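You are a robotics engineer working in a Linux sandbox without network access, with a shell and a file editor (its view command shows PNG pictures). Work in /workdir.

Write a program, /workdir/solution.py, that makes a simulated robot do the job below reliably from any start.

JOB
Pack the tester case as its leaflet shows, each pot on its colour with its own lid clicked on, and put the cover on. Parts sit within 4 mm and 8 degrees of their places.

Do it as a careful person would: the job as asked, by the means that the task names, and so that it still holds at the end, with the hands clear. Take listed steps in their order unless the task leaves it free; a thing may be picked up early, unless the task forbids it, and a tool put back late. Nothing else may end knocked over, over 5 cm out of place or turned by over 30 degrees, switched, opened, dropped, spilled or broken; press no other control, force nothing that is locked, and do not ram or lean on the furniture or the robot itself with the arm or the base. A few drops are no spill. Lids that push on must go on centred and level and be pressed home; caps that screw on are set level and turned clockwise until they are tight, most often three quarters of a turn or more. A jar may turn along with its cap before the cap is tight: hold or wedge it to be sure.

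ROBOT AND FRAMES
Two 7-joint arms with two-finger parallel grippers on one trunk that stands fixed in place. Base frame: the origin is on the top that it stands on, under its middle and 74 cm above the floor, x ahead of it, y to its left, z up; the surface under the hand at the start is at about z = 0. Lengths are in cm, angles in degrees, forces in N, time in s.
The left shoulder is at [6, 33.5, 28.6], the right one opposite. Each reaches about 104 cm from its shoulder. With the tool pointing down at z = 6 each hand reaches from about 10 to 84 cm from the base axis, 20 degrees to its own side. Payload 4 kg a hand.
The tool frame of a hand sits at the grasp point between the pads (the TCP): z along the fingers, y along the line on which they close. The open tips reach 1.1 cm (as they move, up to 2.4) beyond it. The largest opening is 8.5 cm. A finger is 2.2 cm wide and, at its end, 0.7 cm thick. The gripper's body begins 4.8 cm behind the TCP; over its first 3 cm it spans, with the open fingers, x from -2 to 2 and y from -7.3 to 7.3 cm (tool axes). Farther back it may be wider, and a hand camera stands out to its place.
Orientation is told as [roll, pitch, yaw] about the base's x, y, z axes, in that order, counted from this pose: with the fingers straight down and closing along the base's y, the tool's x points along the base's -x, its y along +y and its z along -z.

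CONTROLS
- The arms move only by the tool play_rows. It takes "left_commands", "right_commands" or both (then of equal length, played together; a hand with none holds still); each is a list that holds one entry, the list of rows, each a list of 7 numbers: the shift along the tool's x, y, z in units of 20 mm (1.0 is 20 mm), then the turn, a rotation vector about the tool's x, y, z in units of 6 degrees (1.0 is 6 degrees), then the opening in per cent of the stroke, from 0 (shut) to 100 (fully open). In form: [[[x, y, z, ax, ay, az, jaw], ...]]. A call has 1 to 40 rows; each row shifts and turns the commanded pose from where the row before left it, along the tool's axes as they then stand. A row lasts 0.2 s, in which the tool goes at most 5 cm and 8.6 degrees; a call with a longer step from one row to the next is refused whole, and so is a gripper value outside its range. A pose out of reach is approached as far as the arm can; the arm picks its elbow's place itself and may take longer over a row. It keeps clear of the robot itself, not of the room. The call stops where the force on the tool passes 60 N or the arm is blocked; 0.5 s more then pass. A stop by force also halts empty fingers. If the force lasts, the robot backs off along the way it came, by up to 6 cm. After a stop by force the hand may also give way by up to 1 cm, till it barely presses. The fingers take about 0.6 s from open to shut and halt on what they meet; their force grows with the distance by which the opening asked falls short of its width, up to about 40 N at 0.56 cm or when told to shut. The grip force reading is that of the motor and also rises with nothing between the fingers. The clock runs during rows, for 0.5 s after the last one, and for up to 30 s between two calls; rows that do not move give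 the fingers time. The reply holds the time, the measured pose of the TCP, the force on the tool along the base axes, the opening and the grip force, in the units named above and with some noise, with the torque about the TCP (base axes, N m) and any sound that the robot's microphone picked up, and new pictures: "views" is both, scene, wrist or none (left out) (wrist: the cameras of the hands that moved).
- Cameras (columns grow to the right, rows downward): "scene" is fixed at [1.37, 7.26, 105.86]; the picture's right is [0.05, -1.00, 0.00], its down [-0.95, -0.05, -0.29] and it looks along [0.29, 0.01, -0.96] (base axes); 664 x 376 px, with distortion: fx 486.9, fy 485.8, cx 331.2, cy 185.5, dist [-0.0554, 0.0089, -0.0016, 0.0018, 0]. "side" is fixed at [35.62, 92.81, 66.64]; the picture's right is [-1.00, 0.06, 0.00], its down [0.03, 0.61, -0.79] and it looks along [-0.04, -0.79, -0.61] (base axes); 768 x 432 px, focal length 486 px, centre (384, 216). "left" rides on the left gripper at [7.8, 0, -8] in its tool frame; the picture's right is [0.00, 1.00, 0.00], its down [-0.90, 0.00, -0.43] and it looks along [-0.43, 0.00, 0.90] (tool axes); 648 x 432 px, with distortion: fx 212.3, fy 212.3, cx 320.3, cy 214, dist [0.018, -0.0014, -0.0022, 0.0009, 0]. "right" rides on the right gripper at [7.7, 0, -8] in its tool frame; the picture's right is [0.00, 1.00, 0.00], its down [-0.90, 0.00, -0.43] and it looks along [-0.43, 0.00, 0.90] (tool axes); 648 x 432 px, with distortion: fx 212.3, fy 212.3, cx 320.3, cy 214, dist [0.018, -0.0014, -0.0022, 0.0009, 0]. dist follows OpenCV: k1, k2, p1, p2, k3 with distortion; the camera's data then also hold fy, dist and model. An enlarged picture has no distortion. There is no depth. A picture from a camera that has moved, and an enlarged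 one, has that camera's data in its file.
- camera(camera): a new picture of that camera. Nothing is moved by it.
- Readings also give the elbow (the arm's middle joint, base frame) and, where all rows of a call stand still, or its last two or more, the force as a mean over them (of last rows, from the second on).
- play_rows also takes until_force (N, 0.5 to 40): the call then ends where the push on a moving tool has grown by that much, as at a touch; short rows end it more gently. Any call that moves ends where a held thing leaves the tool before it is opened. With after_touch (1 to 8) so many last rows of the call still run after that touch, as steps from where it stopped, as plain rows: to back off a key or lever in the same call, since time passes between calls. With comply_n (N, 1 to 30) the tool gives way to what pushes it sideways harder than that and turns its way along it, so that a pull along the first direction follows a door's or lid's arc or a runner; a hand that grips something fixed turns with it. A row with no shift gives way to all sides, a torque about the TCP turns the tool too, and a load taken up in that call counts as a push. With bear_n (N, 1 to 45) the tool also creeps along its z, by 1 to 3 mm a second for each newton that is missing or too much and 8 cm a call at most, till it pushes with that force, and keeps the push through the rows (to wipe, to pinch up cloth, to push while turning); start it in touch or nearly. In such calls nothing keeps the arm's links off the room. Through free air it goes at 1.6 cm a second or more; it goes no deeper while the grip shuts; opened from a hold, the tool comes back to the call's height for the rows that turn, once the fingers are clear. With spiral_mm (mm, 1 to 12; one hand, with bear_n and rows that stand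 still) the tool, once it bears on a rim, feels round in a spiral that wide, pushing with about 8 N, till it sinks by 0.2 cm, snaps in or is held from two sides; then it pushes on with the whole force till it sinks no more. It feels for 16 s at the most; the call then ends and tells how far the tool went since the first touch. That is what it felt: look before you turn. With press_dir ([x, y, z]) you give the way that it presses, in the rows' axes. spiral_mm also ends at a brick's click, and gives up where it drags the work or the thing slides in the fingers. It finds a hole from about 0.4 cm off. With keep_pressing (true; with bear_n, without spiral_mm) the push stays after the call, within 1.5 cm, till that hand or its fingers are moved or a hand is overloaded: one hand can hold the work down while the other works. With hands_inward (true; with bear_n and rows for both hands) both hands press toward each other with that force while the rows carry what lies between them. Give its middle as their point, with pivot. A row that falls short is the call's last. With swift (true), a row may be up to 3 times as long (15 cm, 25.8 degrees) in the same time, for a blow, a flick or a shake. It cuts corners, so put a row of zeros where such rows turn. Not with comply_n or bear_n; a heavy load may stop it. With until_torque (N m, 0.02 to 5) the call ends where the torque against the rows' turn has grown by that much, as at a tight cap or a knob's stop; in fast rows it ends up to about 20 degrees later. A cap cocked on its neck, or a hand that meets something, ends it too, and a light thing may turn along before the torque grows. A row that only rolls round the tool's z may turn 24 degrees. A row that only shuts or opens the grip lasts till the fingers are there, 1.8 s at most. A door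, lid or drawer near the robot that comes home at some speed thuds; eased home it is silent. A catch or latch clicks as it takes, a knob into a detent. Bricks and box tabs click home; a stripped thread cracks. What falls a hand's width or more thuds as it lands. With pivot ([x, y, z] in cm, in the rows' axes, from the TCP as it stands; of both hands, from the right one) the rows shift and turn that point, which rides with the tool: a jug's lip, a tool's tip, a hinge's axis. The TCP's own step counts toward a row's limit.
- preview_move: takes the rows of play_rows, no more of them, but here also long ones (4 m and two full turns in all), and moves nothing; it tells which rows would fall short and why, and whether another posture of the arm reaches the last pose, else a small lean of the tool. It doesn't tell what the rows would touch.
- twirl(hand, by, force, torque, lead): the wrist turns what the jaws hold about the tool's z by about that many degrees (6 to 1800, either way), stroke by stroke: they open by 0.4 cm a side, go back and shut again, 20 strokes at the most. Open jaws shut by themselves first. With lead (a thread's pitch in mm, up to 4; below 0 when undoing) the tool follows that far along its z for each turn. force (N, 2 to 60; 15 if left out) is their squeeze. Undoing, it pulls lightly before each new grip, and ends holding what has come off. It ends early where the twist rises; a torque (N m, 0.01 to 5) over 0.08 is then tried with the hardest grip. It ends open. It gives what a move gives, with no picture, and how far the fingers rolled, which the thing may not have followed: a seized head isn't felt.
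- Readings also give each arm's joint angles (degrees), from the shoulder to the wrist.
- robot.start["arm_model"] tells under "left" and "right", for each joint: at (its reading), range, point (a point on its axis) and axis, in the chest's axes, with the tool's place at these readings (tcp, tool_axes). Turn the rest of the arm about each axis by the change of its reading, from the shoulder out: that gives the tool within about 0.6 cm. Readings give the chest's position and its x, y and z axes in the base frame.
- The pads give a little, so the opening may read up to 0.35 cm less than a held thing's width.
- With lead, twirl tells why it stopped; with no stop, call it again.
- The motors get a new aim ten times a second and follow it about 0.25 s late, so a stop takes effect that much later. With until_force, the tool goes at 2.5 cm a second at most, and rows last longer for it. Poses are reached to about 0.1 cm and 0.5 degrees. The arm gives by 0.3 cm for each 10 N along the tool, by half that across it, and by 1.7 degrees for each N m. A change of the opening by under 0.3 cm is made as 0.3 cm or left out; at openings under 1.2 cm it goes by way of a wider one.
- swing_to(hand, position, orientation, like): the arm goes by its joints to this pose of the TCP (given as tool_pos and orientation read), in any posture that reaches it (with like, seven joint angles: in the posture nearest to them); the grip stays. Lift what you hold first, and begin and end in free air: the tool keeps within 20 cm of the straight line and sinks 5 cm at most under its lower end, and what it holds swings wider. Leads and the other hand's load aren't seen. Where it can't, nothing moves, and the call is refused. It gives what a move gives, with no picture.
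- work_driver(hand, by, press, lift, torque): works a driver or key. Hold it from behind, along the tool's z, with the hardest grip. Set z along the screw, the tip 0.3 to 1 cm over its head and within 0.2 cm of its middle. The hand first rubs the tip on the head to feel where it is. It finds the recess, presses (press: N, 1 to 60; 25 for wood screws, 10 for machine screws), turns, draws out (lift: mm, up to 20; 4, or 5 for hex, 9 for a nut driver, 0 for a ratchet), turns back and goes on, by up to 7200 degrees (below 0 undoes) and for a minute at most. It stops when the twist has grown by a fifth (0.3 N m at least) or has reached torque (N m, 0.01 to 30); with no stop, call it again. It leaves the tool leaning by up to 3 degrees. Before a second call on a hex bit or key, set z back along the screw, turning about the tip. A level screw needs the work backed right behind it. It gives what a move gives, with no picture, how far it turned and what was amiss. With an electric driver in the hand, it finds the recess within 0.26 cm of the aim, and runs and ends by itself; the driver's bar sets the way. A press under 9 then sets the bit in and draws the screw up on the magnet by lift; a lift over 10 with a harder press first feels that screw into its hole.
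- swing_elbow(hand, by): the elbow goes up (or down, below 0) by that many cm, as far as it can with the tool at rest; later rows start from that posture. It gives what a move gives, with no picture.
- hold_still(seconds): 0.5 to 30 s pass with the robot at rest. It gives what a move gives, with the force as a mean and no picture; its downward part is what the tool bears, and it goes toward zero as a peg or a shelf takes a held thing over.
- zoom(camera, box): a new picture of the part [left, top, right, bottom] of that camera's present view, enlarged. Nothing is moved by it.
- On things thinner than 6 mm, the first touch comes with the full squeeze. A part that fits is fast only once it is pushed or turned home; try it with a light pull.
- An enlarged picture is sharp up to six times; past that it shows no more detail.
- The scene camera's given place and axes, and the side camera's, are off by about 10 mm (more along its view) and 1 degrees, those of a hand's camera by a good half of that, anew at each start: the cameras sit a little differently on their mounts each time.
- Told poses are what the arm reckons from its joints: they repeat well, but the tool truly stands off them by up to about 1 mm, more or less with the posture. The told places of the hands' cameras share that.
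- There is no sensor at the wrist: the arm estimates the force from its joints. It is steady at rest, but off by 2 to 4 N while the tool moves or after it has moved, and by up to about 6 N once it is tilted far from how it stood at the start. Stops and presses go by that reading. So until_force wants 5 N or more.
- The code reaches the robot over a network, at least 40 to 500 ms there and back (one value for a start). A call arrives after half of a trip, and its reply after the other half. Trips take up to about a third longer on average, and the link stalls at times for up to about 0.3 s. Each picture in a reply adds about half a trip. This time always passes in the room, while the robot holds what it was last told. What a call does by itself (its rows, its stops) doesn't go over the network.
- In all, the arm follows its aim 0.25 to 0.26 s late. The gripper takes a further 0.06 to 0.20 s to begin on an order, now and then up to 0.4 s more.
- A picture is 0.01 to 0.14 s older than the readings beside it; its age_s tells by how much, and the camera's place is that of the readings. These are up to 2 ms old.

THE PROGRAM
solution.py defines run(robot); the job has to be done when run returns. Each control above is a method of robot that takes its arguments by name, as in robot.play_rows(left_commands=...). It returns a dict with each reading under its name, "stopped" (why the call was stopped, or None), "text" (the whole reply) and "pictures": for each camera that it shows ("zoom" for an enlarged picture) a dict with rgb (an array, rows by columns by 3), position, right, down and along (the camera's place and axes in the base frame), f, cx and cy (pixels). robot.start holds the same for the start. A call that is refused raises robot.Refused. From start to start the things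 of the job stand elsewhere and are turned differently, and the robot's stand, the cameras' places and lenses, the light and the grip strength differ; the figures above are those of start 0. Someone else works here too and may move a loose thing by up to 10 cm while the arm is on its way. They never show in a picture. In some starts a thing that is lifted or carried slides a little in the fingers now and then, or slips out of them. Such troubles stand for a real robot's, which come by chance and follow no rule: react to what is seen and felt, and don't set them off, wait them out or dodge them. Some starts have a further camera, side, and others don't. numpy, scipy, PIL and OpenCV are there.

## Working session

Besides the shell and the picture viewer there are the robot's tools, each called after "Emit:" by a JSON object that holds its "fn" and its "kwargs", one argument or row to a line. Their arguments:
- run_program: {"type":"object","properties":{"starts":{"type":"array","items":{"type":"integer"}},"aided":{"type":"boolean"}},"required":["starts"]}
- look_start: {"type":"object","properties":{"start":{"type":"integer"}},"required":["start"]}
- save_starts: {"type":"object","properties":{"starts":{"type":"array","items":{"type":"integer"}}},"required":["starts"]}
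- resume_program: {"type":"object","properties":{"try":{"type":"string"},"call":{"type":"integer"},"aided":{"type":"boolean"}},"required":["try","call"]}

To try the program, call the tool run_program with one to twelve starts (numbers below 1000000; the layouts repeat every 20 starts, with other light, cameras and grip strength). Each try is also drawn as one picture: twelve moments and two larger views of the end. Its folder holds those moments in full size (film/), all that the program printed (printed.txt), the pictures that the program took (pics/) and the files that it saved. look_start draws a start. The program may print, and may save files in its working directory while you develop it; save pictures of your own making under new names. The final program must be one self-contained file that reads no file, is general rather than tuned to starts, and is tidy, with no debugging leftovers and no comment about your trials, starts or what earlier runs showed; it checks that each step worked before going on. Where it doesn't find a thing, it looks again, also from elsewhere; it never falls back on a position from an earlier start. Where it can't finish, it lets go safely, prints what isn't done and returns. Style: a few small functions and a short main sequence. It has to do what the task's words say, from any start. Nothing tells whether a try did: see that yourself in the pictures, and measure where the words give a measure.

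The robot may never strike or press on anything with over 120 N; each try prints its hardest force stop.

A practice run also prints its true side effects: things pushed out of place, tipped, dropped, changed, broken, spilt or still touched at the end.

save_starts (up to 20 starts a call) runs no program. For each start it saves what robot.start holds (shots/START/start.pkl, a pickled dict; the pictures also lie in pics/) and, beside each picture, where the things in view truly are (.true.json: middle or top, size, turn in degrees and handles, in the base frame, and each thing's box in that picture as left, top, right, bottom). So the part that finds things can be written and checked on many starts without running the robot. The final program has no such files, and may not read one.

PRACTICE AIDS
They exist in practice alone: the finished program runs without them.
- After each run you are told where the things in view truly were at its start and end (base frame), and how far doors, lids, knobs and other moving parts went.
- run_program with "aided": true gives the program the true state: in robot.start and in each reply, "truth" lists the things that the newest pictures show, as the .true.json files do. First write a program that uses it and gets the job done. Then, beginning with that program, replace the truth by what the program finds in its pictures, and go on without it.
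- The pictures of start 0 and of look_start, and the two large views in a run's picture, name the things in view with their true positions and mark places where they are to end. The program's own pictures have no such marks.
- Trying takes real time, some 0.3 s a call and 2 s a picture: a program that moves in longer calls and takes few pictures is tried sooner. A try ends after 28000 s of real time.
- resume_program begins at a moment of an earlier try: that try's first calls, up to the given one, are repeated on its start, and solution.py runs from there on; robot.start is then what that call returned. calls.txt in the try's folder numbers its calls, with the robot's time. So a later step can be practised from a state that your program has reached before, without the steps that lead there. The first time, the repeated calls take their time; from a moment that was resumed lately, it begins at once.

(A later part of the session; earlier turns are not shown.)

```bash
cd /workdir && cat src/e_*.py src/f_*.py
```

```text
# ---------------------------------------------------------------- the bench and moves over it

FLAT = np.diag([1, 1, 0, 0, 0, 1.])[[0, 1, 5]]
JOINT_MARGINS = np.array([10, 6, 10, 3, 10, 6, 12])
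HAND_POINTS = spread_points(finger_solids(FULL_GAP) + finger_solids(3) + PALM)
OPEN_SPACE = np.array([32, 0, 0])
PARKING = {'left': (2, 50, 30), 'right': (8, -44, 30)}


def fixture(*solids):
    return Shape([block((1, 1), (0, 1), .1, '', '')], solids)


class Bench:
    """All that is known of the room, and moves of the arms that keep clear of it."""

    def __init__(self, robot):
        self.arms, self.busy = [Arm(robot, 'left'), Arm(robot, 'right')], None
        self.board, self.case = Thing('board', board_shape(), frame([36, 10, 0])), Thing('case', case_shape())
        leaflets = np.vstack([box((16.7, 40), (-44, 44), (0,)), box((31.5, 40), (-44, 44), (27,))])
        walls = box((-99, 99), (-99, -60.1), (0, 150)), box((36, 99), (-99, 99), (0, 150))
        self.room = Thing('room', fixture(leaflets, *walls), self.board.pose)
        pole = np.vstack([cylinder(2.2, (9,), (-2.4, 0)), cylinder(2.2, (80,), (-17, 0))])
        self.stand = Thing('stand', fixture(cylinder(5, (0, 7)), box((-13, 7.5), (-3, 3), (6.5, 11)), pole), np.eye(4))
        self.fixed = [Thing('table', fixture(box((-99, 99), (-99, 99), (-9, 0))), np.eye(4)), self.room, self.stand]
        self.fixed += [Thing('base', fixture(cylinder(4.8, (0, 22)), cylinder(7, (22, 34))), frame(arm.places[0] * (1, 1, 0)))
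                       for arm in self.arms]
        self.parts = leaflet()

    def known(self):
        return [part for part in self.parts if part.pose is not None]

    def held_by(self, *holders):
        return [part for part in self.parts if part.holder in holders]

    def things(self):
        """All that stands on the table, as far as it is known."""
        return self.fixed[2:] + [self.case] * (self.case.pose is not None) + self.known()

    def clearance(self, tools, points, skip=()):
        """For each obstacle and tool pose, the least distance from these points of the hand."""
        world, gaps = carry(tools, points), []
        for thing in [self.fixed[0], self.board, self.room] + self.things():
            if thing not in [*skip, *self.held_by(*self.arms)]:
                corners, distance = thing.corners(), np.full(world.shape[:2], 4.)
                near = ((world > corners.min(0) - 4) & (world < corners.max(0) + 4)).all(-1)
                distance[near] = thing.distance(world[near]).clip(max=4)
                gaps.append(distance.min(1) - (thing in self.fixed[1:]) - .3 * thing.shape.clear)
        return np.array(gaps)

    def slack(self, arm, angles):
        """How well each posture keeps from the joints' limits, the room and the other arm; it is usable above 0."""
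        other = self.arms[arm is self.arms[0]]
        spheres, limits = arm.spheres(angles), np.minimum(angles - arm.limits[:, 0], arm.limits[:, 1] - angles)
        spacing = norm(spheres[:, :, None] - other.spheres(other.parked[None]), axis=-1) - LINK_RADII - LINK_RADII[:, None]
        room = np.minimum(self.room.distance(spheres), self.stand.distance(spheres)) - LINK_RADII
        return np.column_stack([(limits - JOINT_MARGINS) / 4, (angles[:, 5] - 8) / 4, room[:, 1:11] - 1,
                                spacing.min(2) - 3]).min(1)

    def postures(self, arm, tools):
        """The best joint angles for each tool pose, and their slack."""
        options = [arm.upright(tools, swivel) for swivel in (20, 50, -10)]
        slacks = np.array([np.where(reached, self.slack(arm, angles), -9) for angles, reached in options])
        best, index = slacks.clip(max=4).argmax(0), np.arange(len(tools))
        return np.array([angles for angles, _ in options])[best, index], slacks[best, index]

    def swing_is_free(self, arm, first, last, load, floor):
        angles = np.linspace(first, last, 4 + int(abs(last - first).max() / 5))
        tools, slack = arm.chain(angles)[0], self.slack(arm, angles)
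        stray = tools[:, :3, 3] - np.linspace(*tools[[0, -1], :3, 3], len(tools))
        gaps = self.clearance(tools, load).min(0)
        return (slack.min() >= min(0, slack[0] - .3) and gaps.min() >= min(1, gaps[0] - .2) and stray[:, 2].min() > -4
                and norm(stray, axis=1).max() < 17 and carry(tools, load)[..., 2].min() > floor - 1)

    def route(self, arm, start, goal, load=HAND_POINTS, floor=11):
        """Postures that lead from above the start posture to above the goal posture by free swings, or None."""
        tools = arm.chain(np.array([start, goal]))[0]
        for bend, extra in itertools.product((0, .01, .4, .8), (0, 3.5, 8, 16)):
            tops = np.array([raised(tool, max(0, floor + extra - carry(tool, load)[:, 2].min())) for tool in tools])
            stops, reached = arm.solve(tops, np.array([start, goal]), 5)
            if bend:
                via, middle = arm.chain(stops.mean(0)[None])[0], tops[:, :3, 3].mean(0)
                via[0, :3, 3] = middle + bend * (OPEN_SPACE - middle) * (1, 1, 0) + (0, 0, extra / 2)
                (angles,), (slack,) = self.postures(arm, via)
                stops, reached = np.insert(stops, 1, angles, 0), reached & (slack > 0)
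            if reached.all() and all(self.swing_is_free(arm, *leg, load, floor) for leg in zip(stops, stops[1:])):
                return stops

    def travel(self, arm, goal, opening=None, **load):
        """Lifts the hand, swings it across and lowers it to the goal."""
        stops = self.route(arm, arm.angles, self.postures(arm, goal[None])[0][0], **load)
        if stops is None:
            raise Trouble(f'the {arm.side} hand has no free way')
        lift = (arm.chain(np.array([arm.angles, stops[0]]))[0][:, 2, 3]) @ (-1, 1)
        if lift > .2:
            self.move(arm, [raised(arm.pose, lift)])
        for angles in stops[1:]:
            arm.swing(angles)
        self.move(arm, [goal], opening)

    def move(self, arm, path, opening=None):
        arm.play(path, opening, rest=1)
        if arm.reply['stopped'] or norm((arm.pose - path[-1])[:3, 3]) > 1:
            raise Trouble(f'the {arm.side} hand did not get through: {arm.reply["stopped"]}')

    def best_pose(self, arm, tools, costs=0):
        """The easiest of these poses in free air."""
        slack = np.minimum(self.postures(arm, tools)[1], self.clearance(tools, HAND_POINTS).min(0) * 2 - 3)
        if slack.max() < 0:
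            raise Trouble(f'the {arm.side} hand cannot get there')
        return tools[np.argmin(np.where(slack < 0, 99, costs + 2 * np.exp(-slack / 2)))]

    def park(self, arm):
        shifts = box((0, 6), (0, 6, 12), (0, 8))
        tools = products(frame(PARKING[arm.side] + shifts), about('z', np.arange(90, 271, 45))) @ DOWN
        self.travel(arm, self.best_pose(arm, self.board.pose @ tools, np.dot((.15, .005), apart(tools[2], tools))))
        arm.parked, self.busy = arm.angles, None

    def use(self, arm):
        """Gets the other arm out of the way."""
        if self.busy not in (arm, None):
            self.park(self.busy)
        self.busy = arm

    def aim(self, arm, target, distance, yaw=180):
        """Brings the hand camera over the target."""
        self.use(arm)
        turns = np.array(list(itertools.product((0, -20, 20), (0, -20, 20), range(-150, 181, 30))))
        sight = carry(arm.camera_in_hand, distance * np.array([[0, -.24, .97]]))[0]
        tools = frame(target) @ about('z', yaw + turns[:, 2]) @ DOWN @ frame(turn=turns * (1, 1, 0)) @ frame(-sight)
        self.travel(arm, self.best_pose(arm, tools, abs(turns) @ (.04, .04, .02)), opening=FULL_GAP)

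    def fit_case(self, views, reach):
        """Fits the case and what is packed in it to the views. Returns how well it fits; 0 if it is not there."""
        case, old, cover = self.case, self.case.pose, self.parts[-1]
        if cover.pose is not None and cover.hides(views[0].eye, old[None, :3, 3], 0)[0]:
            views = [view.dehazed(case) for view in views]
        case.pose = frame(old[:3, 3] * (1, 1, 0), turn_of(old) * (0, 0, 1))
        freedom = np.diag([1, 1, .4, 0, 0, 3]) * reach + np.diag([0, 0, 0, 1, 1, 0]) * (reach >= 1)
        support = best_fit(case, views, self.things(), freedom, reach, self.held_by(case))
        self.case_fit = support, *agreement(case, views, self.things())  # DEBUG
        if support + max(agreement(case, views, self.things())[1], 0) / 3 > .7:
            return support
        case.pose = old
        return 0

    def find_case(self, views):
        """Looks for the case by the colours of its wells. Returns how well it fits; 0 if it is not found."""
        case, old = self.case, self.case.pose
        spots = np.vstack([view.cast(view.blobs('blue'), FOAM_TOP) for view in views]) * (1, 1, 0)
        spots = spots[norm(spots - OPEN_SPACE, axis=1) < 45]
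        if len(spots):
            poses = products(frame(spots), about('z', np.arange(0, 360, 15)) @ frame(np.negative(WELLS[4] + (0,))))
            poses = poses[np.argsort(-score(case.shape, poses, views))[:12]]
            case.pose = search(case.shape, poses, views, FLAT * [[.8], [.8], [6]])
            support = self.fit_case(views, 1)
            if support > .5 and agreement(case, views, self.things())[0] > 40:
                return support
        case.pose = old
        return 0

    def find_board(self, views):
        """Takes the board to lie under the case, and fits it to the views if there are any."""
        board, freedom = self.board, FLAT * [[2], [2], [.7]]
        board.pose = frame(self.case.pose[:3, 3] * (1, 1, 0) + (5.5, 0, 0))
        if views:
            hint = search(board.shape, board.pose[None], views, freedom)
            best_fit(board, views, self.things(), freedom, .8, tries=12, hint=hint, enough=.75)
        self.room.pose = board.pose

    def calibrate(self, views):
        """Finds how the hand cameras sit on their mounts, from their views of the case."""
        case = self.case
        seen = [(view, view.project(case.corners()[:16])) for view in views if self.find_case([view]) > .7]
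        if min(sum(view.arm is arm for view, _ in seen) for arm in self.arms) < 2:
            raise Trouble('the case cannot be made out')

        def misses(x):
            for arm, (shift, turn) in zip(self.arms, x[3:].reshape(2, 2, 3)):
                arm.mount = frame(shift, turn)
            case.pose = frame([*x[:2], 0], [0, 0, x[2]])
            return np.r_[np.ravel([(view.project(case.corners()[:16]) - pixels) / view.f for view, pixels in seen]) * 300, x[3:] * 3]

        misses(least_squares(misses, np.r_[case.pose[:2, 3], turn_of(case.pose)[2], np.zeros(12)], loss='soft_l1').x)


# ---------------------------------------------------------------- finding the parts

YAWS = about('z', np.arange(0, 360, 20))
SURE = .7


def ground(bench, points):
    """The height of what lies under these points."""
    heights = np.zeros(points.shape[:-1])
    for thing, half, top in ((bench.board, (16.5, 42.5), BOARD_TOP), (bench.case, (9.5, 11.3), FOAM_TOP)):
        heights[(abs(carry(inv(thing.pose), points)[..., :2]) < half).all(-1)] = top
    return heights


def settled(bench, part, poses, loose=False):
    """The poses, raised or lowered till the part touches the ground. Loose, it may lie higher or in a well."""
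    corners, poses = carry(poses, part.shape.corners), poses.copy()
    rise = (ground(bench, corners) - corners[..., 2]).max(-1)
    poses[..., 2, 3] += (rise - part.depth * (part.depth > 1)).clip(min=0) if loose else rise
    return poses


def sureness(bench, part, views, support):
    """From the share of its edges that are met and from its paints: how sure (up to 2) the part's pose is."""
    shown, agreed = agreement(part, views, bench.things())
    return (support + agreed) * shown / (shown + 2) + .4 * part.shape.clear


def refit(bench, part, poses, views, spread=1.):
    """How sure the pose is that fits the views best near these, and that pose. At an edge the part may lean."""
    shape, old, middle = part.shape, part.pose, poses[0, :3, 3]
    rim = (carry(poses[0], shape.corners)[:, None] + cylinder(1.3 * spread, (0,))).reshape(-1, 3)
    heights, loose, turn = ground(bench, rim), ground(bench, middle[None])[0] > BOARD_TOP, 25 / shape.radius
    uphill = (heights - heights.min()) @ (rim - middle) * (1, 1, 0)
    tip = turn * (loose or uphill.any())
    lean = np.r_[0, 0, 0, np.cross(uphill, (0, 0, 1))] * 2 * tip / (norm(uphill) + .01)
    freedom, results = np.diag([.3, .3, .05 + tip / 100 + loose / 3, tip / 2, tip / 2, turn / 2]), []
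    for amount, reach in ((0, 1), (1, 1), (-1, 1), (0, 2.5), (.7, 1.5), (1.3, 1)):
        part.pose = search(shape, nudge(poses, amount * lean), views, np.diag([.7, .7, loose, tip * loose, tip * loose, turn]) * spread,
                           lambda poses: settled(bench, part, poses, loose))
        support = best_fit(part, views, bench.things(), freedom, max(.3 * reach, shape.radius / 20), tries=2 + 4 * shape.clear)
        results.append((sureness(bench, part, views, support), support, settled(bench, part, part.pose[None], True)[0]))
        if support > GOOD_FIT or results[0][0] < .4:
            break
    part.pose = old
    sure, _, pose = max(results, key=lambda result: result[0] + result[1])
    return sure, pose


def vacant(bench, point, margin=.05):
    """Whether this point is over the table and in no known thing but the case."""
    x, y, _ = point - bench.board.pose[:3, 3]
    return (point[0] > -3 and x < 18 and abs(y) < 52
            and all(thing.distance(point[None])[0] > margin for thing in bench.things() if thing is not bench.case))


def seeing(bench, point, views):
    """The two views that show this point best."""
    others = [thing for thing in bench.things() if thing.distance(point[None])[0] > 0]
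    views = [view for view in views if view.shows(point[None], None, others)[0]]
    return sorted(views, key=lambda view: norm(view.eye - point) / view.f)[:2]


def has_room(bench, part, pose):
    """Whether the part could lie in this pose without cutting into another loose part."""
    body, others = Thing('', part.shape, pose), [other for other in bench.held_by(None) if other.pose is not None]
    return vacant(bench, pose[:3, 3], -.3) and all(body.distance(carry(other.pose, other.shape.dots)).min() > -.5 for other in others)


def candidates(bench, part, views):
    """Poses in which the views show a part like this one, and how sure each is."""
    shape, spots, guesses = part.shape, [], []
    key = shape.dots[shape.dot_paints == shape.key].mean(0)
    height = (shape.corners[:, 2].max() + key[2]) / 2 - shape.corners[:, 2].min()
    for view in views:
        pixels = view.blobs(shape.key)
        pixels = pixels[norm((view.cast(pixels, FLOOR) - (bench.case.pose @ part.seat)[:3, 3])[:, :2], axis=1) > 1.5]
        for spot in view.cast(pixels, ground(bench, view.cast(pixels, height + 2))[:, None] + height):
            if all(norm(spot - other) > 1.2 for other in spots) and vacant(bench, spot) and seeing(bench, spot, [view]):
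                spots.append(spot)
    for rest, spot in itertools.product(part.rests, spots):
        best, jitter = seeing(bench, spot, views), RANDOM.normal(0, .6, (6 * len(YAWS), 3))
        poses = settled(bench, part, frame(spot + jitter) @ np.tile(YAWS, (6, 1, 1)) @ rest @ frame(-key))
        scores = score(shape, poses, best)
        guesses.append((scores.max() + .2 * np.allclose(rest, np.eye(4)), poses[np.argsort(-scores)[:5]], best))
    guesses = sorted(guesses, key=lambda guess: -guess[0])[:10]
    if part.last is not None and seeing(bench, part.last[:3, 3], views):
        guesses.append((1, part.last[None], seeing(bench, part.last[:3, 3], views)))
    return [(*refit(bench, part, poses, best), part) for top, poses, best in guesses if top > .1]


def look(bench, views):
    """Brings the belief in line with the views: checks the known things, then seeks the missing parts."""
    shown, agreed = agreement(bench.case, views, bench.things())
    if shown > 50 and agreed < .4:
        bench.find_case(views)
    for part in bench.known():
        shown, agreed = agreement(part, views, bench.things())
        if shown > 20 and part.holder is None:
            sure, pose = refit(bench, part, part.pose[None], seeing(bench, part.pose[:3, 3], views) or views, .3)
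            if sure > part.sure - .1:
                part.pose, part.sure = pose, sure
            elif agreed < 0 and sure < SURE:
                part.forget()
    large = [part for part in bench.parts if part.shape.radius > 4]
    for group, least in ((large, 1.25), ([part for part in bench.parts if part.clicks], 1.45), (bench.parts, 0)):
        found = [guess for part in group if part.pose is None for guess in candidates(bench, part, views)]
        for sure, pose, part in sorted(found, key=lambda guess: -guess[0]):
            if part.pose is None and sure > max(least, part.doubt) and has_room(bench, part, pose):
                part.pose, part.sure = pose, sure


def around(point, *halves):
    """The corners of a level rectangle round this point."""
    return point + box(*[(-half, half) for half in np.broadcast_to(halves, 2)], (0,))


def survey(bench, target, yaw=180, distance=35):
    """Views of the table round the target, from the hand that gets there."""
    for arm in bench.arms[::1 if target[1] > -3 else -1]:
        try:
            bench.aim(arm, target, distance, yaw)
            return [arm.view(), arm.view(around(target, distance * .46, distance * .6))]
        except Trouble:
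            continue
    return []


def stations(bench):
    """Points over which the hands look for parts, from right to left."""
    right, middle, left = carry(bench.board.pose, box((3,), (-27, 0, 27), (2,)))
    return [right, np.array([13, -17, 2]), np.array([13, 12, 2]), middle, left]


def circle_case(bench, arm):
    """Views of the case from four sides."""
    middle, (x, y, _), views = bench.case.pose[:3, 3], bench.case.pose[:3, 3] - arm.places[0], []
    sides = [(100, 30), (35, 21), (-35, 30), (-100, 21)]
    for side, distance in sides[::-1 if arm.angles[6] * arm.axes[0, 2] > 0 else 1]:
        bench.aim(arm, middle + (0, 0, FOAM_TOP), distance, 180 + np.degrees(np.arctan2(y, x)) - side)
        views.append(arm.view(around(middle + (0, 0, FOAM_TOP), 14)))
    return views


def get_bearings(bench):
    """Finds the case, the hand cameras' true places, the board and the parts."""
    left, right = bench.arms
    for target in ((30, 12, 0), (30, 0, 0), (30, 24, 0)):
        bench.aim(left, target, 44)
        if bench.find_case([left.view()]):
            break
    else:
        raise Trouble('the case is not to be seen')
    bench.find_board([])
    close, views = [], []
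    for arm in (right, left):
        close += circle_case(bench, arm)
        for target in stations(bench):
            if (target[1] > -3) == (arm is left):
                views += survey(bench, target)
    bench.calibrate(views[::2] + close)
    bench.find_board(views[::2])
    look(bench, views)


def locate(bench, part, yaw):
    """Looks for a part whose place is not known: where it was last, then everywhere."""
    near = [] if part.last is None else [(part.last[:3, 3] * (1, 1, 0), yaw + turn, 28) for turn in (0, -70)]
    for target in near + [(target, yaw, 35) for target in stations(bench)]:
        if part.pose is None:
            look(bench, survey(bench, *target))
    if part.pose is None:
        raise Trouble('it is not to be seen')
```

```bash
cd /workdir && cat src/g_*.py src/dev.py; ls src
```

```text
# ---------------------------------------------------------------- picking and placing

CARRY = 7.8
BACK = frame([0, 0, -3])


@functools.cache
def hand_points(*gaps):
    return spread_points([solid for gap in gaps for solid in finger_solids(gap)] + PALM)


def above(tool):
    return raised(tool @ BACK, 6)


def awkwardness(bench, part, tools, least):
    """For each arm and each tool pose at the part: a cost, infinite where the hand does not fit or reach."""
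    costs, lean = np.full((2, len(tools)), np.inf), 180 - tilt(tools)
    usable = np.flatnonzero(lean < 65)
    gaps = bench.clearance(tools[usable], hand_points(part.width, part.width + .5), [part])
    usable, gaps = usable[gaps.min(0) > least], gaps[:, gaps.min(0) > least]
    crowding = 3 * (np.exp(-gaps[:2] / .08).sum(0) + np.exp(-gaps[2:] / .35).sum(0))
    for arm, row in zip(bench.arms, costs if len(usable) else ()):
        slack = bench.postures(arm, np.concatenate([tools[usable], above(tools[usable])]))[1].reshape(2, -1).min(0)
        stretch = norm(tools[usable, :3, 3] - arm.places[1], axis=1) / 30
        row[usable] = np.where(slack > 0, lean[usable] / 25 + crowding + stretch + 2 * np.exp(-slack / 1.5), np.inf)
    return costs


def plan(bench, part, goals, whim):
    """The arm, the tool pose for the pick, and the part's pose at the goal; None if no grip serves both ends."""
    picks, places = products(part.pose @ part.symmetries, part.grips), products(goals, part.grips)
    taking, putting = awkwardness(bench, part, picks, .08), awkwardness(bench, part, places, .05)
    putting += norm(((places @ bench.arms[0].camera_in_hand) - bench.case.pose)[:, :2, 3], axis=1) / 12
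    for arm, row in zip(bench.arms, taking):
        distance, angle = apart(arm.pose, above(picks))
        row += np.minimum(distance / 10 + angle / 40, 2.5) + angle / 400 if arm is bench.busy else 3.8
    taking, putting = [(costs + whim * RANDOM.random(costs.shape)).reshape(2, -1, len(part.grips)) for costs in (taking, putting)]
    total = taking.min(1) + putting.min(1) + apart(part.grips[0], part.grips)[0] + whim * RANDOM.random((2, len(part.grips)))
    side, grip = np.unravel_index(total.argmin(), total.shape)
    if np.isfinite(total.min()):
        symmetry, goal = part.symmetries[taking[side, :, grip].argmin()], goals[putting[side, :, grip].argmin()]
        return bench.arms[side], part.pose @ symmetry @ part.grips[grip], goal @ inv(symmetry)


def free_spot(bench, part):
    """The part standing on the nearest place of the board that has room round it, in all its like poses."""
    yaw = np.degrees(np.arctan2(part.pose[1, 0], part.pose[0, 0]))
    grid = box(np.arange(-12, 11, 2), np.arange(-34, 35, 2), (0,))
    poses = settled(bench, part, frame(carry(bench.board.pose, grid), [0, 0, yaw]))
    room = bench.clearance(poses, part.shape.corners, [part, bench.board, bench.fixed[0]]).min(0)
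    level = ground(bench, poses[:, :3, 3]) == BOARD_TOP
    return poses[np.argmax(room + 9 * level - apart(part.pose, poses)[0] / 25)] @ part.symmetries


def feel(arm, path, force=8, step=1.5, opening=None):
    """Moves gently along the path till the hand touches something. Returns how far from its end that was."""
    corners = [arm.aim, *path]
    arm.play(np.concatenate([line(*leg, step) for leg in zip(corners, corners[1:])]), opening, until_force=force)
    return apart(arm.pose, path[-1])[0]


def pick(bench, part, goals, whim):
    """Takes hold of the part in a way that suits one of the goals. Returns the arm and that goal, or None."""
    for visit in range(4):
        move = plan(bench, part, goals, whim * (visit == 0))
        if move is None:
            return None
        arm, tool, goal = move
        distance, angle = apart(arm.pose, above(tool))
        if visit and arm is bench.busy and distance < 5 and angle < 50:
            break
        bench.use(arm)
        bench.travel(arm, above(tool), opening=part.width + 3)
        part.forget()
        look(bench, [arm.view(around(part.last[:3, 3], part.shape.radius + 5))])
        if part.pose is None:
            look(bench, [arm.view()])
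        if part.pose is None:
            raise Trouble('it is no longer there')
    else:
        raise Trouble('it does not stay in its place')
    openings = part.width + np.array([1.4, .9, .5])
    gaps = np.array([bench.clearance(tool[None], hand_points(opening), [part]).min() for opening in openings])
    bench.move(arm, [above(tool)], openings[np.argmax(gaps >= min(.2, gaps[-1] - .03))])
    if feel(arm, [tool @ BACK, tool]) > .35:
        raise Trouble('the fingers met something')
    if arm.reply['stopped']:
        arm.play([raised(arm.pose, .25)])
    arm.play([arm.aim], 0)
    if not -.6 < arm.gap - part.width < .5:
        part.forget()
        raise Trouble('the fingers did not close on it')
    part.pass_to(arm)
    return arm, goal


def sight(bench, arm, part, views):
    """Measures how the part sits in the fingers."""
    if arm.gap < part.width - .7:
        raise Trouble('it has slipped out')
    turn = 14 / part.shape.radius
    slides = np.kron(np.eye(2), arm.pose[:3, :3].T) * np.c_[[.35, .05, .3, turn * (part.width > 2) / 2 + .3, turn, .5]]
    hint = search(part.shape, part.pose[None], views[-1:], slides * 1.5, weight=0)
    support = best_fit(part, views, bench.things(), slides, .35, tries=16, hint=hint, enough=.92)
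    part.held_fit = support, *agreement(part, views, bench.things())  # DEBUG
    if max(sureness(bench, part, views, support), support) < SURE:
        raise Trouble('it cannot be made out in the fingers')


def place(bench, arm, part, base, goal):
    """Sets the held part down at the goal, which is given relative to the case or the board."""
    def tool(height):
        return raised(base.pose @ goal @ inv(part.offset), height)

    def proud():
        return (arm.pose - tool(0))[2, 3]

    def measure(reach):
        views = [arm.view(), arm.view(carry(part.pose, part.shape.corners[abs(part.shape.corners).max(1) < 6.5] * 1.4))]
        sight(bench, arm, part, views)
        if base is bench.case and not (bench.fit_case(views, reach) or bench.find_case(views[:1])):
            raise Trouble('the case is not to be seen')

    high, enough = CARRY - carry(base.pose @ goal, part.shape.corners)[:, 2].min(), .65 * min(part.depth, .85)
    for _ in range(3):
        load = np.vstack([hand_points(part.width), carry(part.offset, part.shape.corners)])
        bench.travel(arm, tool(high), load=load, floor=CARRY)
        measure(.5)
        if apart(arm.pose, tool(high))[0] < 3:
            break
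    for trial in range(4):
        if bench.clearance(tool(0)[None], hand_points(part.width + .3)).min() < -.1:
            raise Trouble('the fingers have no room there')
        if feel(arm, [tool(proud()), tool(part.depth + .8)]) > .5:
            raise Trouble('something is in the way')
        measure(.3)
        aside = frame(RANDOM.normal(0, .06 * trial, 3) * (1, 1, 0) + JOG(trial, base is bench.case))
        feel(arm, [aside @ tool(part.depth + .6), aside @ tool(-.4)], 6, .2)
        if proud() > enough:
            log('   spiral from', round(proud(), 2), arm.pose[:3, 3])
            arm.play([arm.aim], rest=1, bear_n=8, spiral_mm=3)
            log('   spiral', arm.reply['text'][:300])
        log('   proud', round(proud(), 2), 'hold', P6(part.offset), np.round(part.held_fit, 2), 'case', P6(bench.case.pose), np.round(bench.case_fit, 2))
        if proud() < enough:
            return
        bench.move(arm, [raised(arm.pose, part.depth + .8 - proud())])
    raise Trouble('it does not go in')


def let_go(bench, arm):
    """Opens the fingers a little and draws the hand back."""
    for part in bench.held_by(arm):
        part.pass_to(None)
    arm.play([arm.aim], max(arm.opening, arm.gap + .5))
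    if arm.pose[2, 3] < 14:
        arm.play([arm.pose @ BACK, above(arm.pose)], rest=1)


def press_home(bench, arm, lid):
    """Presses on the middle of a lid with shut fingers. Tells whether it clicked or is as low as a shut lid."""
    top = (bench.case.pose @ lid.seat)[:3, 3] + (0, 0, .6)
    tools = frame(top) @ about('z', np.arange(0, 360, 15)) @ DOWN @ frame([0, 0, -tip_reach(0)])
    hover = bench.best_pose(arm, raised(tools, 5), apart(arm.pose, tools)[1] / 20)
    bench.move(arm, [hover], 0)
    feel(arm, [raised(hover, -3.8), *line(raised(hover, -3.8), raised(hover, -5.3), .25)], 6)
    touch = arm.pose[2, 3] - tools[0, 2, 3]
    if touch < .6:
        arm.play([arm.aim], rest=5, bear_n=30)
    proud = arm.pose[2, 3] - tools[0, 2, 3]
    log('   pressed', round(touch, 2), round(proud, 2), arm.snaps)
    arm.play([raised(hover, 2)], rest=1)
    return arm.snaps > 0 or abs(proud) < .12


def seat_errors(bench, part):
    """How far the part is from its seat, and the angle to each of its like poses there."""
    seat = bench.case.pose @ part.seat
    x, y, z = (part.pose - seat)[:3, 3]
    return norm([x, y, max(z - .1, 0)]), apart(seat @ part.symmetries, part.pose)[1]


def is_seated(bench, part):
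    distance, angles = seat_errors(bench, part)
    return distance < .3 + .15 * part.clicks and angles.min() < (9 if len(angles) > 2 else 5)


def check(bench, part, views):
    """Measures where a part lies that has been put in; it is lost if it is not there."""
    support = best_fit(part, views, bench.things(), np.diag([.2, .2, .2, *[8 / part.shape.radius] * 3]), .4)
    sure = sureness(bench, part, views, support)
    log('   check', part.name, round(sure, 2), round(support, 2), P6(inv(bench.case.pose) @ part.pose), part.seat[:3, 3], np.round(bench.case_fit, 2))
    if sure < SURE:
        part.forget()


def set_aside(bench, part, whim):
    """Stands the part on a free spot of the board. Tells whether it could be taken."""
    held = pick(bench, part, free_spot(bench, part), whim)
    if held:
        place(bench, held[0], part, bench.board, inv(bench.board.pose) @ held[1])
        let_go(bench, held[0])
    return held


def make_room(bench, part, whim):
    """Stands a part that no grip can bring into its seat, or else a thing beside it, on a free spot."""
    gaps = {other: other.distance(part.corners()).min() for other in bench.known() if other.holder is None}
    for other in sorted(gaps, key=lambda other: (other is not part, gaps[other])):
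        if gaps[other] < 7 and set_aside(bench, other, whim):
            return
    part.forget()
    raise Trouble('no grip gets at it')


def put_in(bench, part, whim):
    """One try at bringing the part into its seat, or at making that possible."""
    if is_seated(bench, part):
        arm = bench.arms[0] if bench.busy is None else bench.busy
        bench.aim(arm, part.pose[:3, 3], 20)
    else:
        held = pick(bench, part, bench.case.pose @ part.seat @ part.symmetries, whim)
        if held is None:
            return make_room(bench, part, whim) if whim else part.forget()
        arm, goal = held
        arm.snaps = 0
        place(bench, arm, part, bench.case, inv(bench.case.pose) @ goal)
        let_go(bench, arm)
    if not (part.clicks and press_home(bench, arm, part)):
        views = [arm.view(around(part.pose[:3, 3], part.shape.radius + 7))]
        bench.fit_case(views, .3)
        check(bench, part, views)
        if part.clicks or part.pose is None or not is_seated(bench, part):
            return
    part.holder, part.offset = bench.case, part.seat @ part.symmetries[seat_errors(bench, part)[1].argmin()]


def recover(bench):
    """Empties the hand after a trouble: a part that is still held is stood on a free spot."""
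    arm = bench.busy
    for part in bench.held_by(arm) if arm else ():
        try:
            if arm.gap > part.width - .7:
                spots = free_spot(bench, part)
                costs = awkwardness(bench, part, spots @ inv(part.offset), 0)[bench.arms.index(arm)]
                place(bench, arm, part, bench.board, inv(bench.board.pose) @ spots[costs.argmin()])
        except Trouble:
            feel(arm, [raised(arm.pose, -part.corners()[:, 2].min())])
        part.forget()
    if arm:
        let_go(bench, arm)


def pack(bench, part):
    """Tries till the part sits in its seat, and tells whether it does."""
    for attempt in range(8):
        if part.holder is not bench.case:
            try:
                log('PART', part.name, attempt, P6(part.pose))
                TAG[0] = part.name
                part.doubt = 1.05 - .05 * attempt
                locate(bench, part, (180, 180, 110, 250)[attempt % 4])
                put_in(bench, part, min(attempt, 2))
            except Trouble as trouble:
                print(f'{part.name}: {trouble}')
                log('TROUBLE', trouble)
                recover(bench)
    return part.holder is bench.case


def inspect(bench):
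    """Looks once more at what is packed. What has left its seat is to be packed again."""
    views = survey(bench, bench.case.pose[:3, 3] + (0, 0, FOAM_TOP), distance=25)
    if views and bench.fit_case(views, .4):
        for part in bench.held_by(bench.case)[len(COLOURS):]:
            part.pass_to(None)
            check(bench, part, views)
            if part.pose is not None and is_seated(bench, part):
                part.pass_to(bench.case)


def run(robot):
    bench = Bench(robot)
    *contents, cover = bench.parts
    contents = [part for part in contents if not any(word in part.name for word in SKIP)]  # DEBUG
    try:
        get_bearings(bench)
        if all(pack(bench, part) for part in contents):
            inspect(bench)
            all(pack(bench, part) for part in [*contents, cover])
        bench.use(None)
    except Trouble as trouble:
        print(trouble)
    left = [part.name for part in bench.parts if part.holder is not bench.case]
    print('Not done: ' + ', '.join(left) if left else 'The case is packed and covered.')


# ================================================================ development only
import pickle, time, traceback
np.set_printoptions(precision=2, suppress=True, linewidth=220)
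_log = open('log.txt', 'w')
def log(*a): print(*a, file=_log, flush=True)
def P6(p): return None if p is None else np.r_[p[:3, 3], turn_of(p)]
class Spy:
    def __init__(s, robot):
        s.robot, s.start, s.Refused, s.n, s.truth, s.t = robot, robot.start, robot.Refused, 0, {}, 0
    def __getattr__(s, name):
        def call(**k):
            r = getattr(s.robot, name)(**k); s.n += 1; s.t = r.get('time_s', s.t)
            s.last = r
            h = k.get('hand') or k.get('camera') or ('left' if 'left_commands' in k else 'right')
            rows = k.get(h + '_commands', [[]])[0]
            if name in ('play_rows', 'swing_to'):
                log(f'  [{s.n}] {s.t:.1f} {name[:5]} {h[0]} n={len(rows)}', {a: b for a, b in k.items() if a in ('until_force', 'bear_n')} or '',
                    r[h + '_tool_pos'], r[h + '_orientation'], 'F', r[h + '_wrist_force'], 'gap', r[h + '_finger_gap'],
                    r['stopped'] or '', r.get('heard') or '')
            elif name == 'preview_move': log(f'  [{s.n}] preview', r['text'][:200])
            return r
        return call
_init = View.__init__
_count = itertools.count()
TAG = ['start']; SKIP = []
SPY = [None]; BENCH = []
def _view(self, picture, arm):
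    _init(self, picture, arm)
    self.number = next(_count)
    rec = dict(picture, rgb=cv2.imencode('.jpg', picture['rgb'], [1, 97, cv2.IMWRITE_JPEG_SAMPLING_FACTOR, cv2.IMWRITE_JPEG_SAMPLING_FACTOR_444])[1], side=arm.side, pose=arm.pose, gap=arm.gap, mount=arm.mount, gains=arm.gains, tag=TAG[0],
               truth=getattr(SPY[0], 'last', {}).get('truth') if 'last' in SPY[0].__dict__ else None, call=SPY[0].n,
               belief=BENCH and dict(case=BENCH[0].case.pose, board=BENCH[0].board.pose, parts=[(p.pose, getattr(p.holder, 'side', getattr(p.holder, 'name', None)), p.last) for p in BENCH[0].parts]))
    pickle.dump(rec, open(f'view{self.number:03d}.pkl', 'wb'))
    log(f'  view {self.number} {TAG[0]} f={self.f:.0f}')
View.__init__ = _view
_binit = Bench.__init__
def _bench(self, robot):
    _binit(self, robot); BENCH.append(self)
Bench.__init__ = _bench
_look = look
def look(bench, views):
    before = [p.pose for p in bench.parts]; t = time.time(); _look(bench, views)
    for p, b in zip(bench.parts, before):
        if b is None and p.pose is not None: log('   found', p.name, round(p.sure, 2), p.pose[:3, 3], 'tilt', tilt(p.pose).round(), '' if p.last is None else 'moved %.2f' % apart(p.last, p.pose)[0], true_of(p))
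        if b is not None and p.pose is None: log('   lost', p.name)
    log('   look %.1fs missing' % (time.time() - t), [p.name for p in bench.parts if p.pose is None])
def true_of(p):
    T = SPY[0].__dict__.get('last', {}).get('truth') or []
    T = T.get('things', T) if isinstance(T, dict) else T
    n = {'cover': 'case cover', 'brush': 'mini brush', 'roller': 'mini roller'}.get(p.name, p.name.replace('pot', 'tester'))
    c = [t for t in T if t['name'] == n]
    if not c or p.pose is None: return ''
    t = min(c, key=lambda t: norm(t['centre'] - p.pose[:3, 3]))
    return f"TRUE-err {p.pose[:3, 3] - t['centre']} tilt {min(tilt(p.pose), 180 - tilt(p.pose)):.0f}/{t['tilt']}"
_sight = sight
def sight(bench, arm, part, views):
    o = part.offset
    try: _sight(bench, arm, part, views)
    finally:
        d, a = apart(o, part.offset)
        log('   sight', 'SLID' * bool(d > .35 or a > 6), part.offset[:3, 3] - o[:3, 3], turn_of(part.offset @ inv(o)).round(), np.round(getattr(part, 'held_fit', 0), 2), true_of(part))
_run = run
def run(robot):
    robot = SPY[0] = Spy(robot)
    try: _run(robot)
    except Exception: log(traceback.format_exc()); print(traceback.format_exc()[-400:])

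def JOG(trial, on):
    a = RANDOM.random() * 7; j = np.array([np.cos(a), np.sin(a), 0]) * JOG_SIZE * (trial == 0) * on
    if j.any(): log('   jog', j)
    return j
JOG_SIZE = .25
a_geometry.py
b_models.py
c_vision.py
d_arm.py
dev.py
e_bench.py
f_finding.py
g_handling.py
x_collect.py
```

```bash
cd /workdir && ls runs | tail -12; grep -hE "^   check (swatch|brush|roller|cover)" runs/01[3-6]_*/log.txt | cut -c1-150; grep -hE "^   check .* pot" runs/016_*/log.txt | cut -c1-130
```

```text
012_start3
012_start7
013_start20
013_start21
013_start22
013_start25
014_start20
015_start20
016_start24
016_start26
016_start31
016_start32
   check roller 1.44 0.94 [ 6.76 -8.35  4.4   0.44  0.25 59.42] [ 6.8 -8.3  4.4] [ 0.76 26.09  1.  ]
   check roller 1.38 0.96 [  1.37  -8.31   4.37   0.34  -0.4  149.85] [ 1.4 -8.3  4.4] [ 0.83 24.98  1.  ]
   check swatch book 1.84 0.98 [-3.56  0.05  3.92  0.06  0.29 89.94] [-3.63  0.    4.  ] [ 0.78 27.46  1.  ]
   check brush 1.36 0.68 [ -7.71   5.54   3.67   0.99   0.15 -89.38] [-7.73  5.5   3.9 ] [ 0.79 18.19  1.  ]
   check roller 1.47 0.96 [  6.75  -8.21   4.52   0.63   0.61 -14.86] [ 6.8 -8.3  4.4] [ 0.76 29.01  1.  ]
   check roller 1.37 0.96 [  1.44  -8.23   4.52   0.31  -0.77 164.82] [ 1.4 -8.3  4.4] [ 0.83 24.04  1.  ]
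   check swatch book 1.79 0.97 [-3.7   0.03  3.99  0.16  0.21 89.78] [-3.63  0.    4.  ] [ 0.78 28.68  1.  ]
   check brush 1.51 0.9 [ -7.7    5.57   3.84  -0.44  -0.72 -90.38] [-7.73  5.5   3.9 ] [ 0.82 17.32  1.  ]
   check brush 1.57 0.92 [ -7.74  -5.47   3.97  -0.01   1.17 -90.09] [-7.73 -5.5   3.9 ] [ 0.82 21.65  1.  ]
   check cover 1.58 0.84 [  0.06  -0.05   5.79   0.36  -0.22 -89.98] [0. 0. 6.] [ 0.73 30.08  0.48]
   check cover 1.56 0.82 [  0.05  -0.04   5.81   0.39  -0.3  -90.1 ] [0. 0. 6.] [ 0.74 29.5   0.55]
   check roller 1.41 0.96 [   6.8    -8.26    4.51    0.13    1.12 -119.5 ] [ 6.8 -8.3  4.4] [ 0.82 28.49  1.  ]
   check roller 1.42 0.96 [  1.39  -8.26   4.43   0.12  -1.3  164.98] [ 1.4 -8.3  4.4] [ 0.84 24.18  1.  ]
   check swatch book 1.83 0.98 [-3.62 -0.03  3.98 -0.3   0.49 90.21] [-3.63  0.    4.  ] [ 0.8  27.36  1.  ]
   check brush 1.52 0.89 [ -7.75   5.5    3.83  -0.14  -0.52 -91.04] [-7.73  5.5   3.9 ] [ 0.89 19.02  1.  ]
   check roller 1.32 0.96 [   6.65   -8.22    4.49   -0.23    1.57 -135.38] [ 6.8 -8.3  4.4] [ 0.78 29.06  1.  ]
   check roller 1.39 0.96 [   1.35   -8.28    4.52   -0.2     1.08 -105.02] [ 1.4 -8.3  4.4] [ 0.8  26.06  1.  ]
   check swatch book 1.84 0.99 [-3.6   0.28  4.24  2.21 -1.63 89.84] [-3.63  0.    4.  ] [ 0.75 26.07  1.  ]
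   check swatch book 1.84 0.99 [-3.64  0.2   4.24  1.82 -1.59 90.9 ] [-3.63  0.    4.  ] [ 0.76 25.99  1.  ]
   check brush 1.54 0.86 [ -7.61   5.78   3.71  -0.69  -0.29 -91.34] [-7.73  5.5   3.9 ] [ 0.65 20.27  1.  ]
   check brush 1.41 0.87 [ -7.81   5.52   3.71   1.61   0.1  -91.33] [-7.73  5.5   3.9 ] [ 0.68 15.08  1.  ]
   check brush 1.59 0.94 [ -7.66  -5.63   3.83   0.81   1.25 -90.36] [-7.73 -5.5   3.9 ] [ 0.6  21.84  1.  ]
   check roller 1.4 0.98 [   6.79   -8.25    4.43    0.19    1.42 -135.42] [ 6.8 -8.3  4.4] [ 0.73 68.67  1.  ]
   check roller 1.31 0.96 [   1.38   -8.29    4.45    0.28    0.75 -105.69] [ 1.4 -8.3  4.4] [ 0.73 68.67  1.  ]
   check swatch book 1.8 0.97 [-3.63  0.19  4.23  2.56 -1.35 90.76] [-3.63  0.    4.  ] [ 0.73 68.67  1.  ]
   check brush 1.4 0.75 [ -7.79   5.59   3.85   0.21   0.18 -90.97] [-7.73  5.5   3.9 ] [ 0.73 68.67  1.  ]
   check brush 1.5 0.85 [ -7.74  -5.44   3.76   0.4    0.38 -90.88] [-7.73 -5.5   3.9 ] [ 0.73 68.67  1.  ]
   check cover 1.53 0.79 [ -0.12  -0.08   5.96   0.59  -0.56 -90.01] [0. 0. 6.] [ 0.73 26.58  0.44]
   check roller 1.39 0.96 [  6.67  -8.25   4.44   0.19   0.82 -75.  ] [ 6.8 -8.3  4.4] [ 0.73 28.47  1.  ]
   check roller 1.47 0.96 [   1.36   -8.42    4.47   -0.05    1.3  -178.98] [ 1.4 -8.3  4.4] [ 0.73 24.18  1.  ]
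   check swatch book 1.8 0.97 [-3.62  0.02  3.98  0.08 -0.07 90.17] [-3.63  0.    4.  ] [ 0.63 28.97  1.  ]
   check brush 1.5 0.89 [ -7.78   5.29   3.77  -0.64  -1.12 -90.4 ] [-7.73  5.5   3.9 ] [ 0.8  19.15  1.  ]
   check brush 1.59 0.95 [ -7.89  -5.62   3.8    0.08   0.65 -88.39] [-7.73 -5.5   3.9 ] [ 0.65 23.53  1.  ]
   check roller 1.43 0.98 [  6.76  -8.26   4.44   0.24   0.5  -75.01] [ 6.8 -8.3  4.4] [ 0.73 68.81  1.  ]
   check roller 1.36 0.98 [   1.35   -8.36    4.45   -0.08    0.5  -180.  ] [ 1.4 -8.3  4.4] [ 0.73 68.81  1.  ]
   check swatch book 1.83 0.99 [-3.57 -0.02  4.02  0.75  0.54 90.39] [-3.63  0.    4.  ] [ 0.73 68.81  1.  ]
   check brush 1.39 0.77 [ -7.8    5.14   3.96  -0.99  -0.88 -90.66] [-7.73  5.5   3.9 ] [ 0.73 68.81  1.  ]
   check brush 1.5 0.84 [ -7.9   -5.62   3.8    0.36   0.89 -88.72] [-7.73 -5.5   3.9 ] [ 0.73 68.81  1.  ]
   check brush 1.47 0.88 [ -7.84   5.65   3.89  -0.16  -0.61 -90.05] [-7.73  5.5   3.9 ] [ 0.77 13.97  1.  ]
   check cover 1.6 0.87 [-0.11  0.11  5.91 -0.02 -0.28 90.06] [0. 0. 6.] [ 0.73 30.18  0.54]
   check roller 1.34 0.96 [   6.72   -8.23    4.49   -0.17    0.93 -120.33] [ 6.8 -8.3  4.4] [ 0.67 29.38  1.  ]
   check roller 1.44 0.97 [   1.49   -8.3     4.42    0.1     0.64 -165.1 ] [ 1.4 -8.3  4.4] [ 0.9  25.11  1.  ]
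   check swatch book 1.82 0.98 [-3.5  -0.    3.96  0.38  0.54 90.02] [-3.63  0.    4.  ] [ 0.76 28.35  1.  ]
   check brush 1.49 0.84 [ -7.86   5.87   3.71   0.34  -1.5  -90.36] [-7.73  5.5   3.9 ] [ 0.42 25.4   1.  ]
   check brush 1.41 0.83 [ -7.94   5.47   3.99   1.13   0.46 -90.69] [-7.73  5.5   3.9 ] [ 0.73 25.1   1.  ]
   check brush 1.48 0.86 [ -7.68  -5.54   4.13  -0.18  -1.39 -89.21] [-7.73 -5.5   3.9 ] [ 0.55 15.64  1.  ]
   check roller 1.37 0.95 [   6.82   -8.37    4.33   -0.03   -0.08 -119.7 ] [ 6.8 -8.3  4.4] [ 0.67 68.9   1.  ]
   check roller 1.4 0.98 [   1.42   -8.34    4.37   -0.07    0.16 -164.99] [ 1.4 -8.3  4.4] [ 0.67 68.9   1.  ]
   check swatch book 1.82 0.97 [-3.55  0.06  3.99  0.73  0.38 89.88] [-3.63  0.    4.  ] [ 0.67 68.9   1.  ]
   check brush 1.41 0.82 [ -7.73   5.46   4.    -2.67   0.52 -90.65] [-7.73  5.5   3.9 ] [ 0.67 68.9   1.  ]
   check brush 1.44 0.76 [ -7.77  -5.55   3.82   0.31   0.1  -88.91] [-7.73 -5.5   3.9 ] [ 0.67 68.9   1.  ]
   check cover 1.66 0.88 [ 0.14 -0.09  5.91 -0.26 -0.35 89.76] [0. 0. 6.] [ 0.78 26.83  0.85]
   check red pot 1.38 0.89 [  6.84   8.25   4.04  -1.42   0.02 -91.13] [6.8 8.2 3.9] [ 0.84 93.63  0.97]
   check orange pot 1.43 0.96 [ 6.79  2.79  3.93 -0.42  0.56 75.21] [6.8 2.8 3.9] [ 0.7  78.81  1.  ]
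   check yellow pot 1.39 0.81 [ 6.64 -2.56  3.94  0.51  0.42 44.7 ] [ 6.8 -2.6  3.9] [ 0.76 75.03  1.  ]
   check green pot 1.37 0.91 [  1.23   8.1    3.88  -0.71   0.14 -43.46] [1.4 8.2 3.9] [ 0.75 63.39  0.97]
   check blue pot 1.38 0.89 [   1.28    2.62    3.92   -0.52   -0.17 -103.63] [1.4 2.8 3.9] [ 0.63 53.4   1.  ]
   check purple pot 1.39 0.83 [  1.26  -2.8    3.86  -1.87   0.66 -10.42] [ 1.4 -2.6  3.9] [ 0.53 38.04  1.  ]
   check red pot 1.45 0.94 [  6.85   8.04   4.     0.21   0.55 135.19] [6.8 8.2 3.9] [ 0.92 55.92  1.  ]
   check orange pot 1.43 0.94 [ 6.68  2.69  4.07  0.16 -0.13 -0.47] [6.8 2.8 3.9] [ 0.82 83.49  0.99]
   check yellow pot 1.5 0.93 [ 6.82 -2.47  4.09 -1.02 -0.08 30.26] [ 6.8 -2.6  3.9] [ 0.72 74.75  1.  ]
   check green pot 1.44 0.94 [  1.22   8.22   4.05  -0.27  -0.56 179.81] [1.4 8.2 3.9] [ 0.65 62.95  1.  ]
   check blue pot 1.41 0.92 [  1.2    2.86   4.05   0.53  -0.1  -91.45] [1.4 2.8 3.9] [ 0.74 52.62  1.  ]
   check purple pot 1.39 0.91 [ 1.36 -2.62  4.   -0.71  0.56 56.77] [ 1.4 -2.6  3.9] [ 0.57 36.49  1.  ]
   check red pot 1.48 0.96 [  6.76   8.19   3.99  -1.05  -1.04 149.65] [6.8 8.2 3.9] [ 0.89 94.33  0.96]
   check orange pot 1.48 0.96 [  6.85   2.84   3.99   0.16  -0.26 119.36] [6.8 2.8 3.9] [ 0.88 83.75  1.  ]
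   check yellow pot 1.5 0.93 [  6.76  -2.58   3.99  -0.86  -1.36 -61.15] [ 6.8 -2.6  3.9] [ 0.74 75.07  0.97]
   check green pot 1.53 0.97 [  1.3    8.11   3.93  -0.63   0.44 -44.72] [1.4 8.2 3.9] [ 0.78 64.02  1.  ]
   check blue pot 1.42 0.95 [   1.38    2.87    3.96    1.46   -0.03 -105.49] [1.4 2.8 3.9] [ 0.78 53.45  1.  ]
   check purple pot 1.48 0.93 [  1.38  -2.63   3.98  -0.52   0.36 105.61] [ 1.4 -2.6  3.9] [ 0.64 38.83  1.  ]
```

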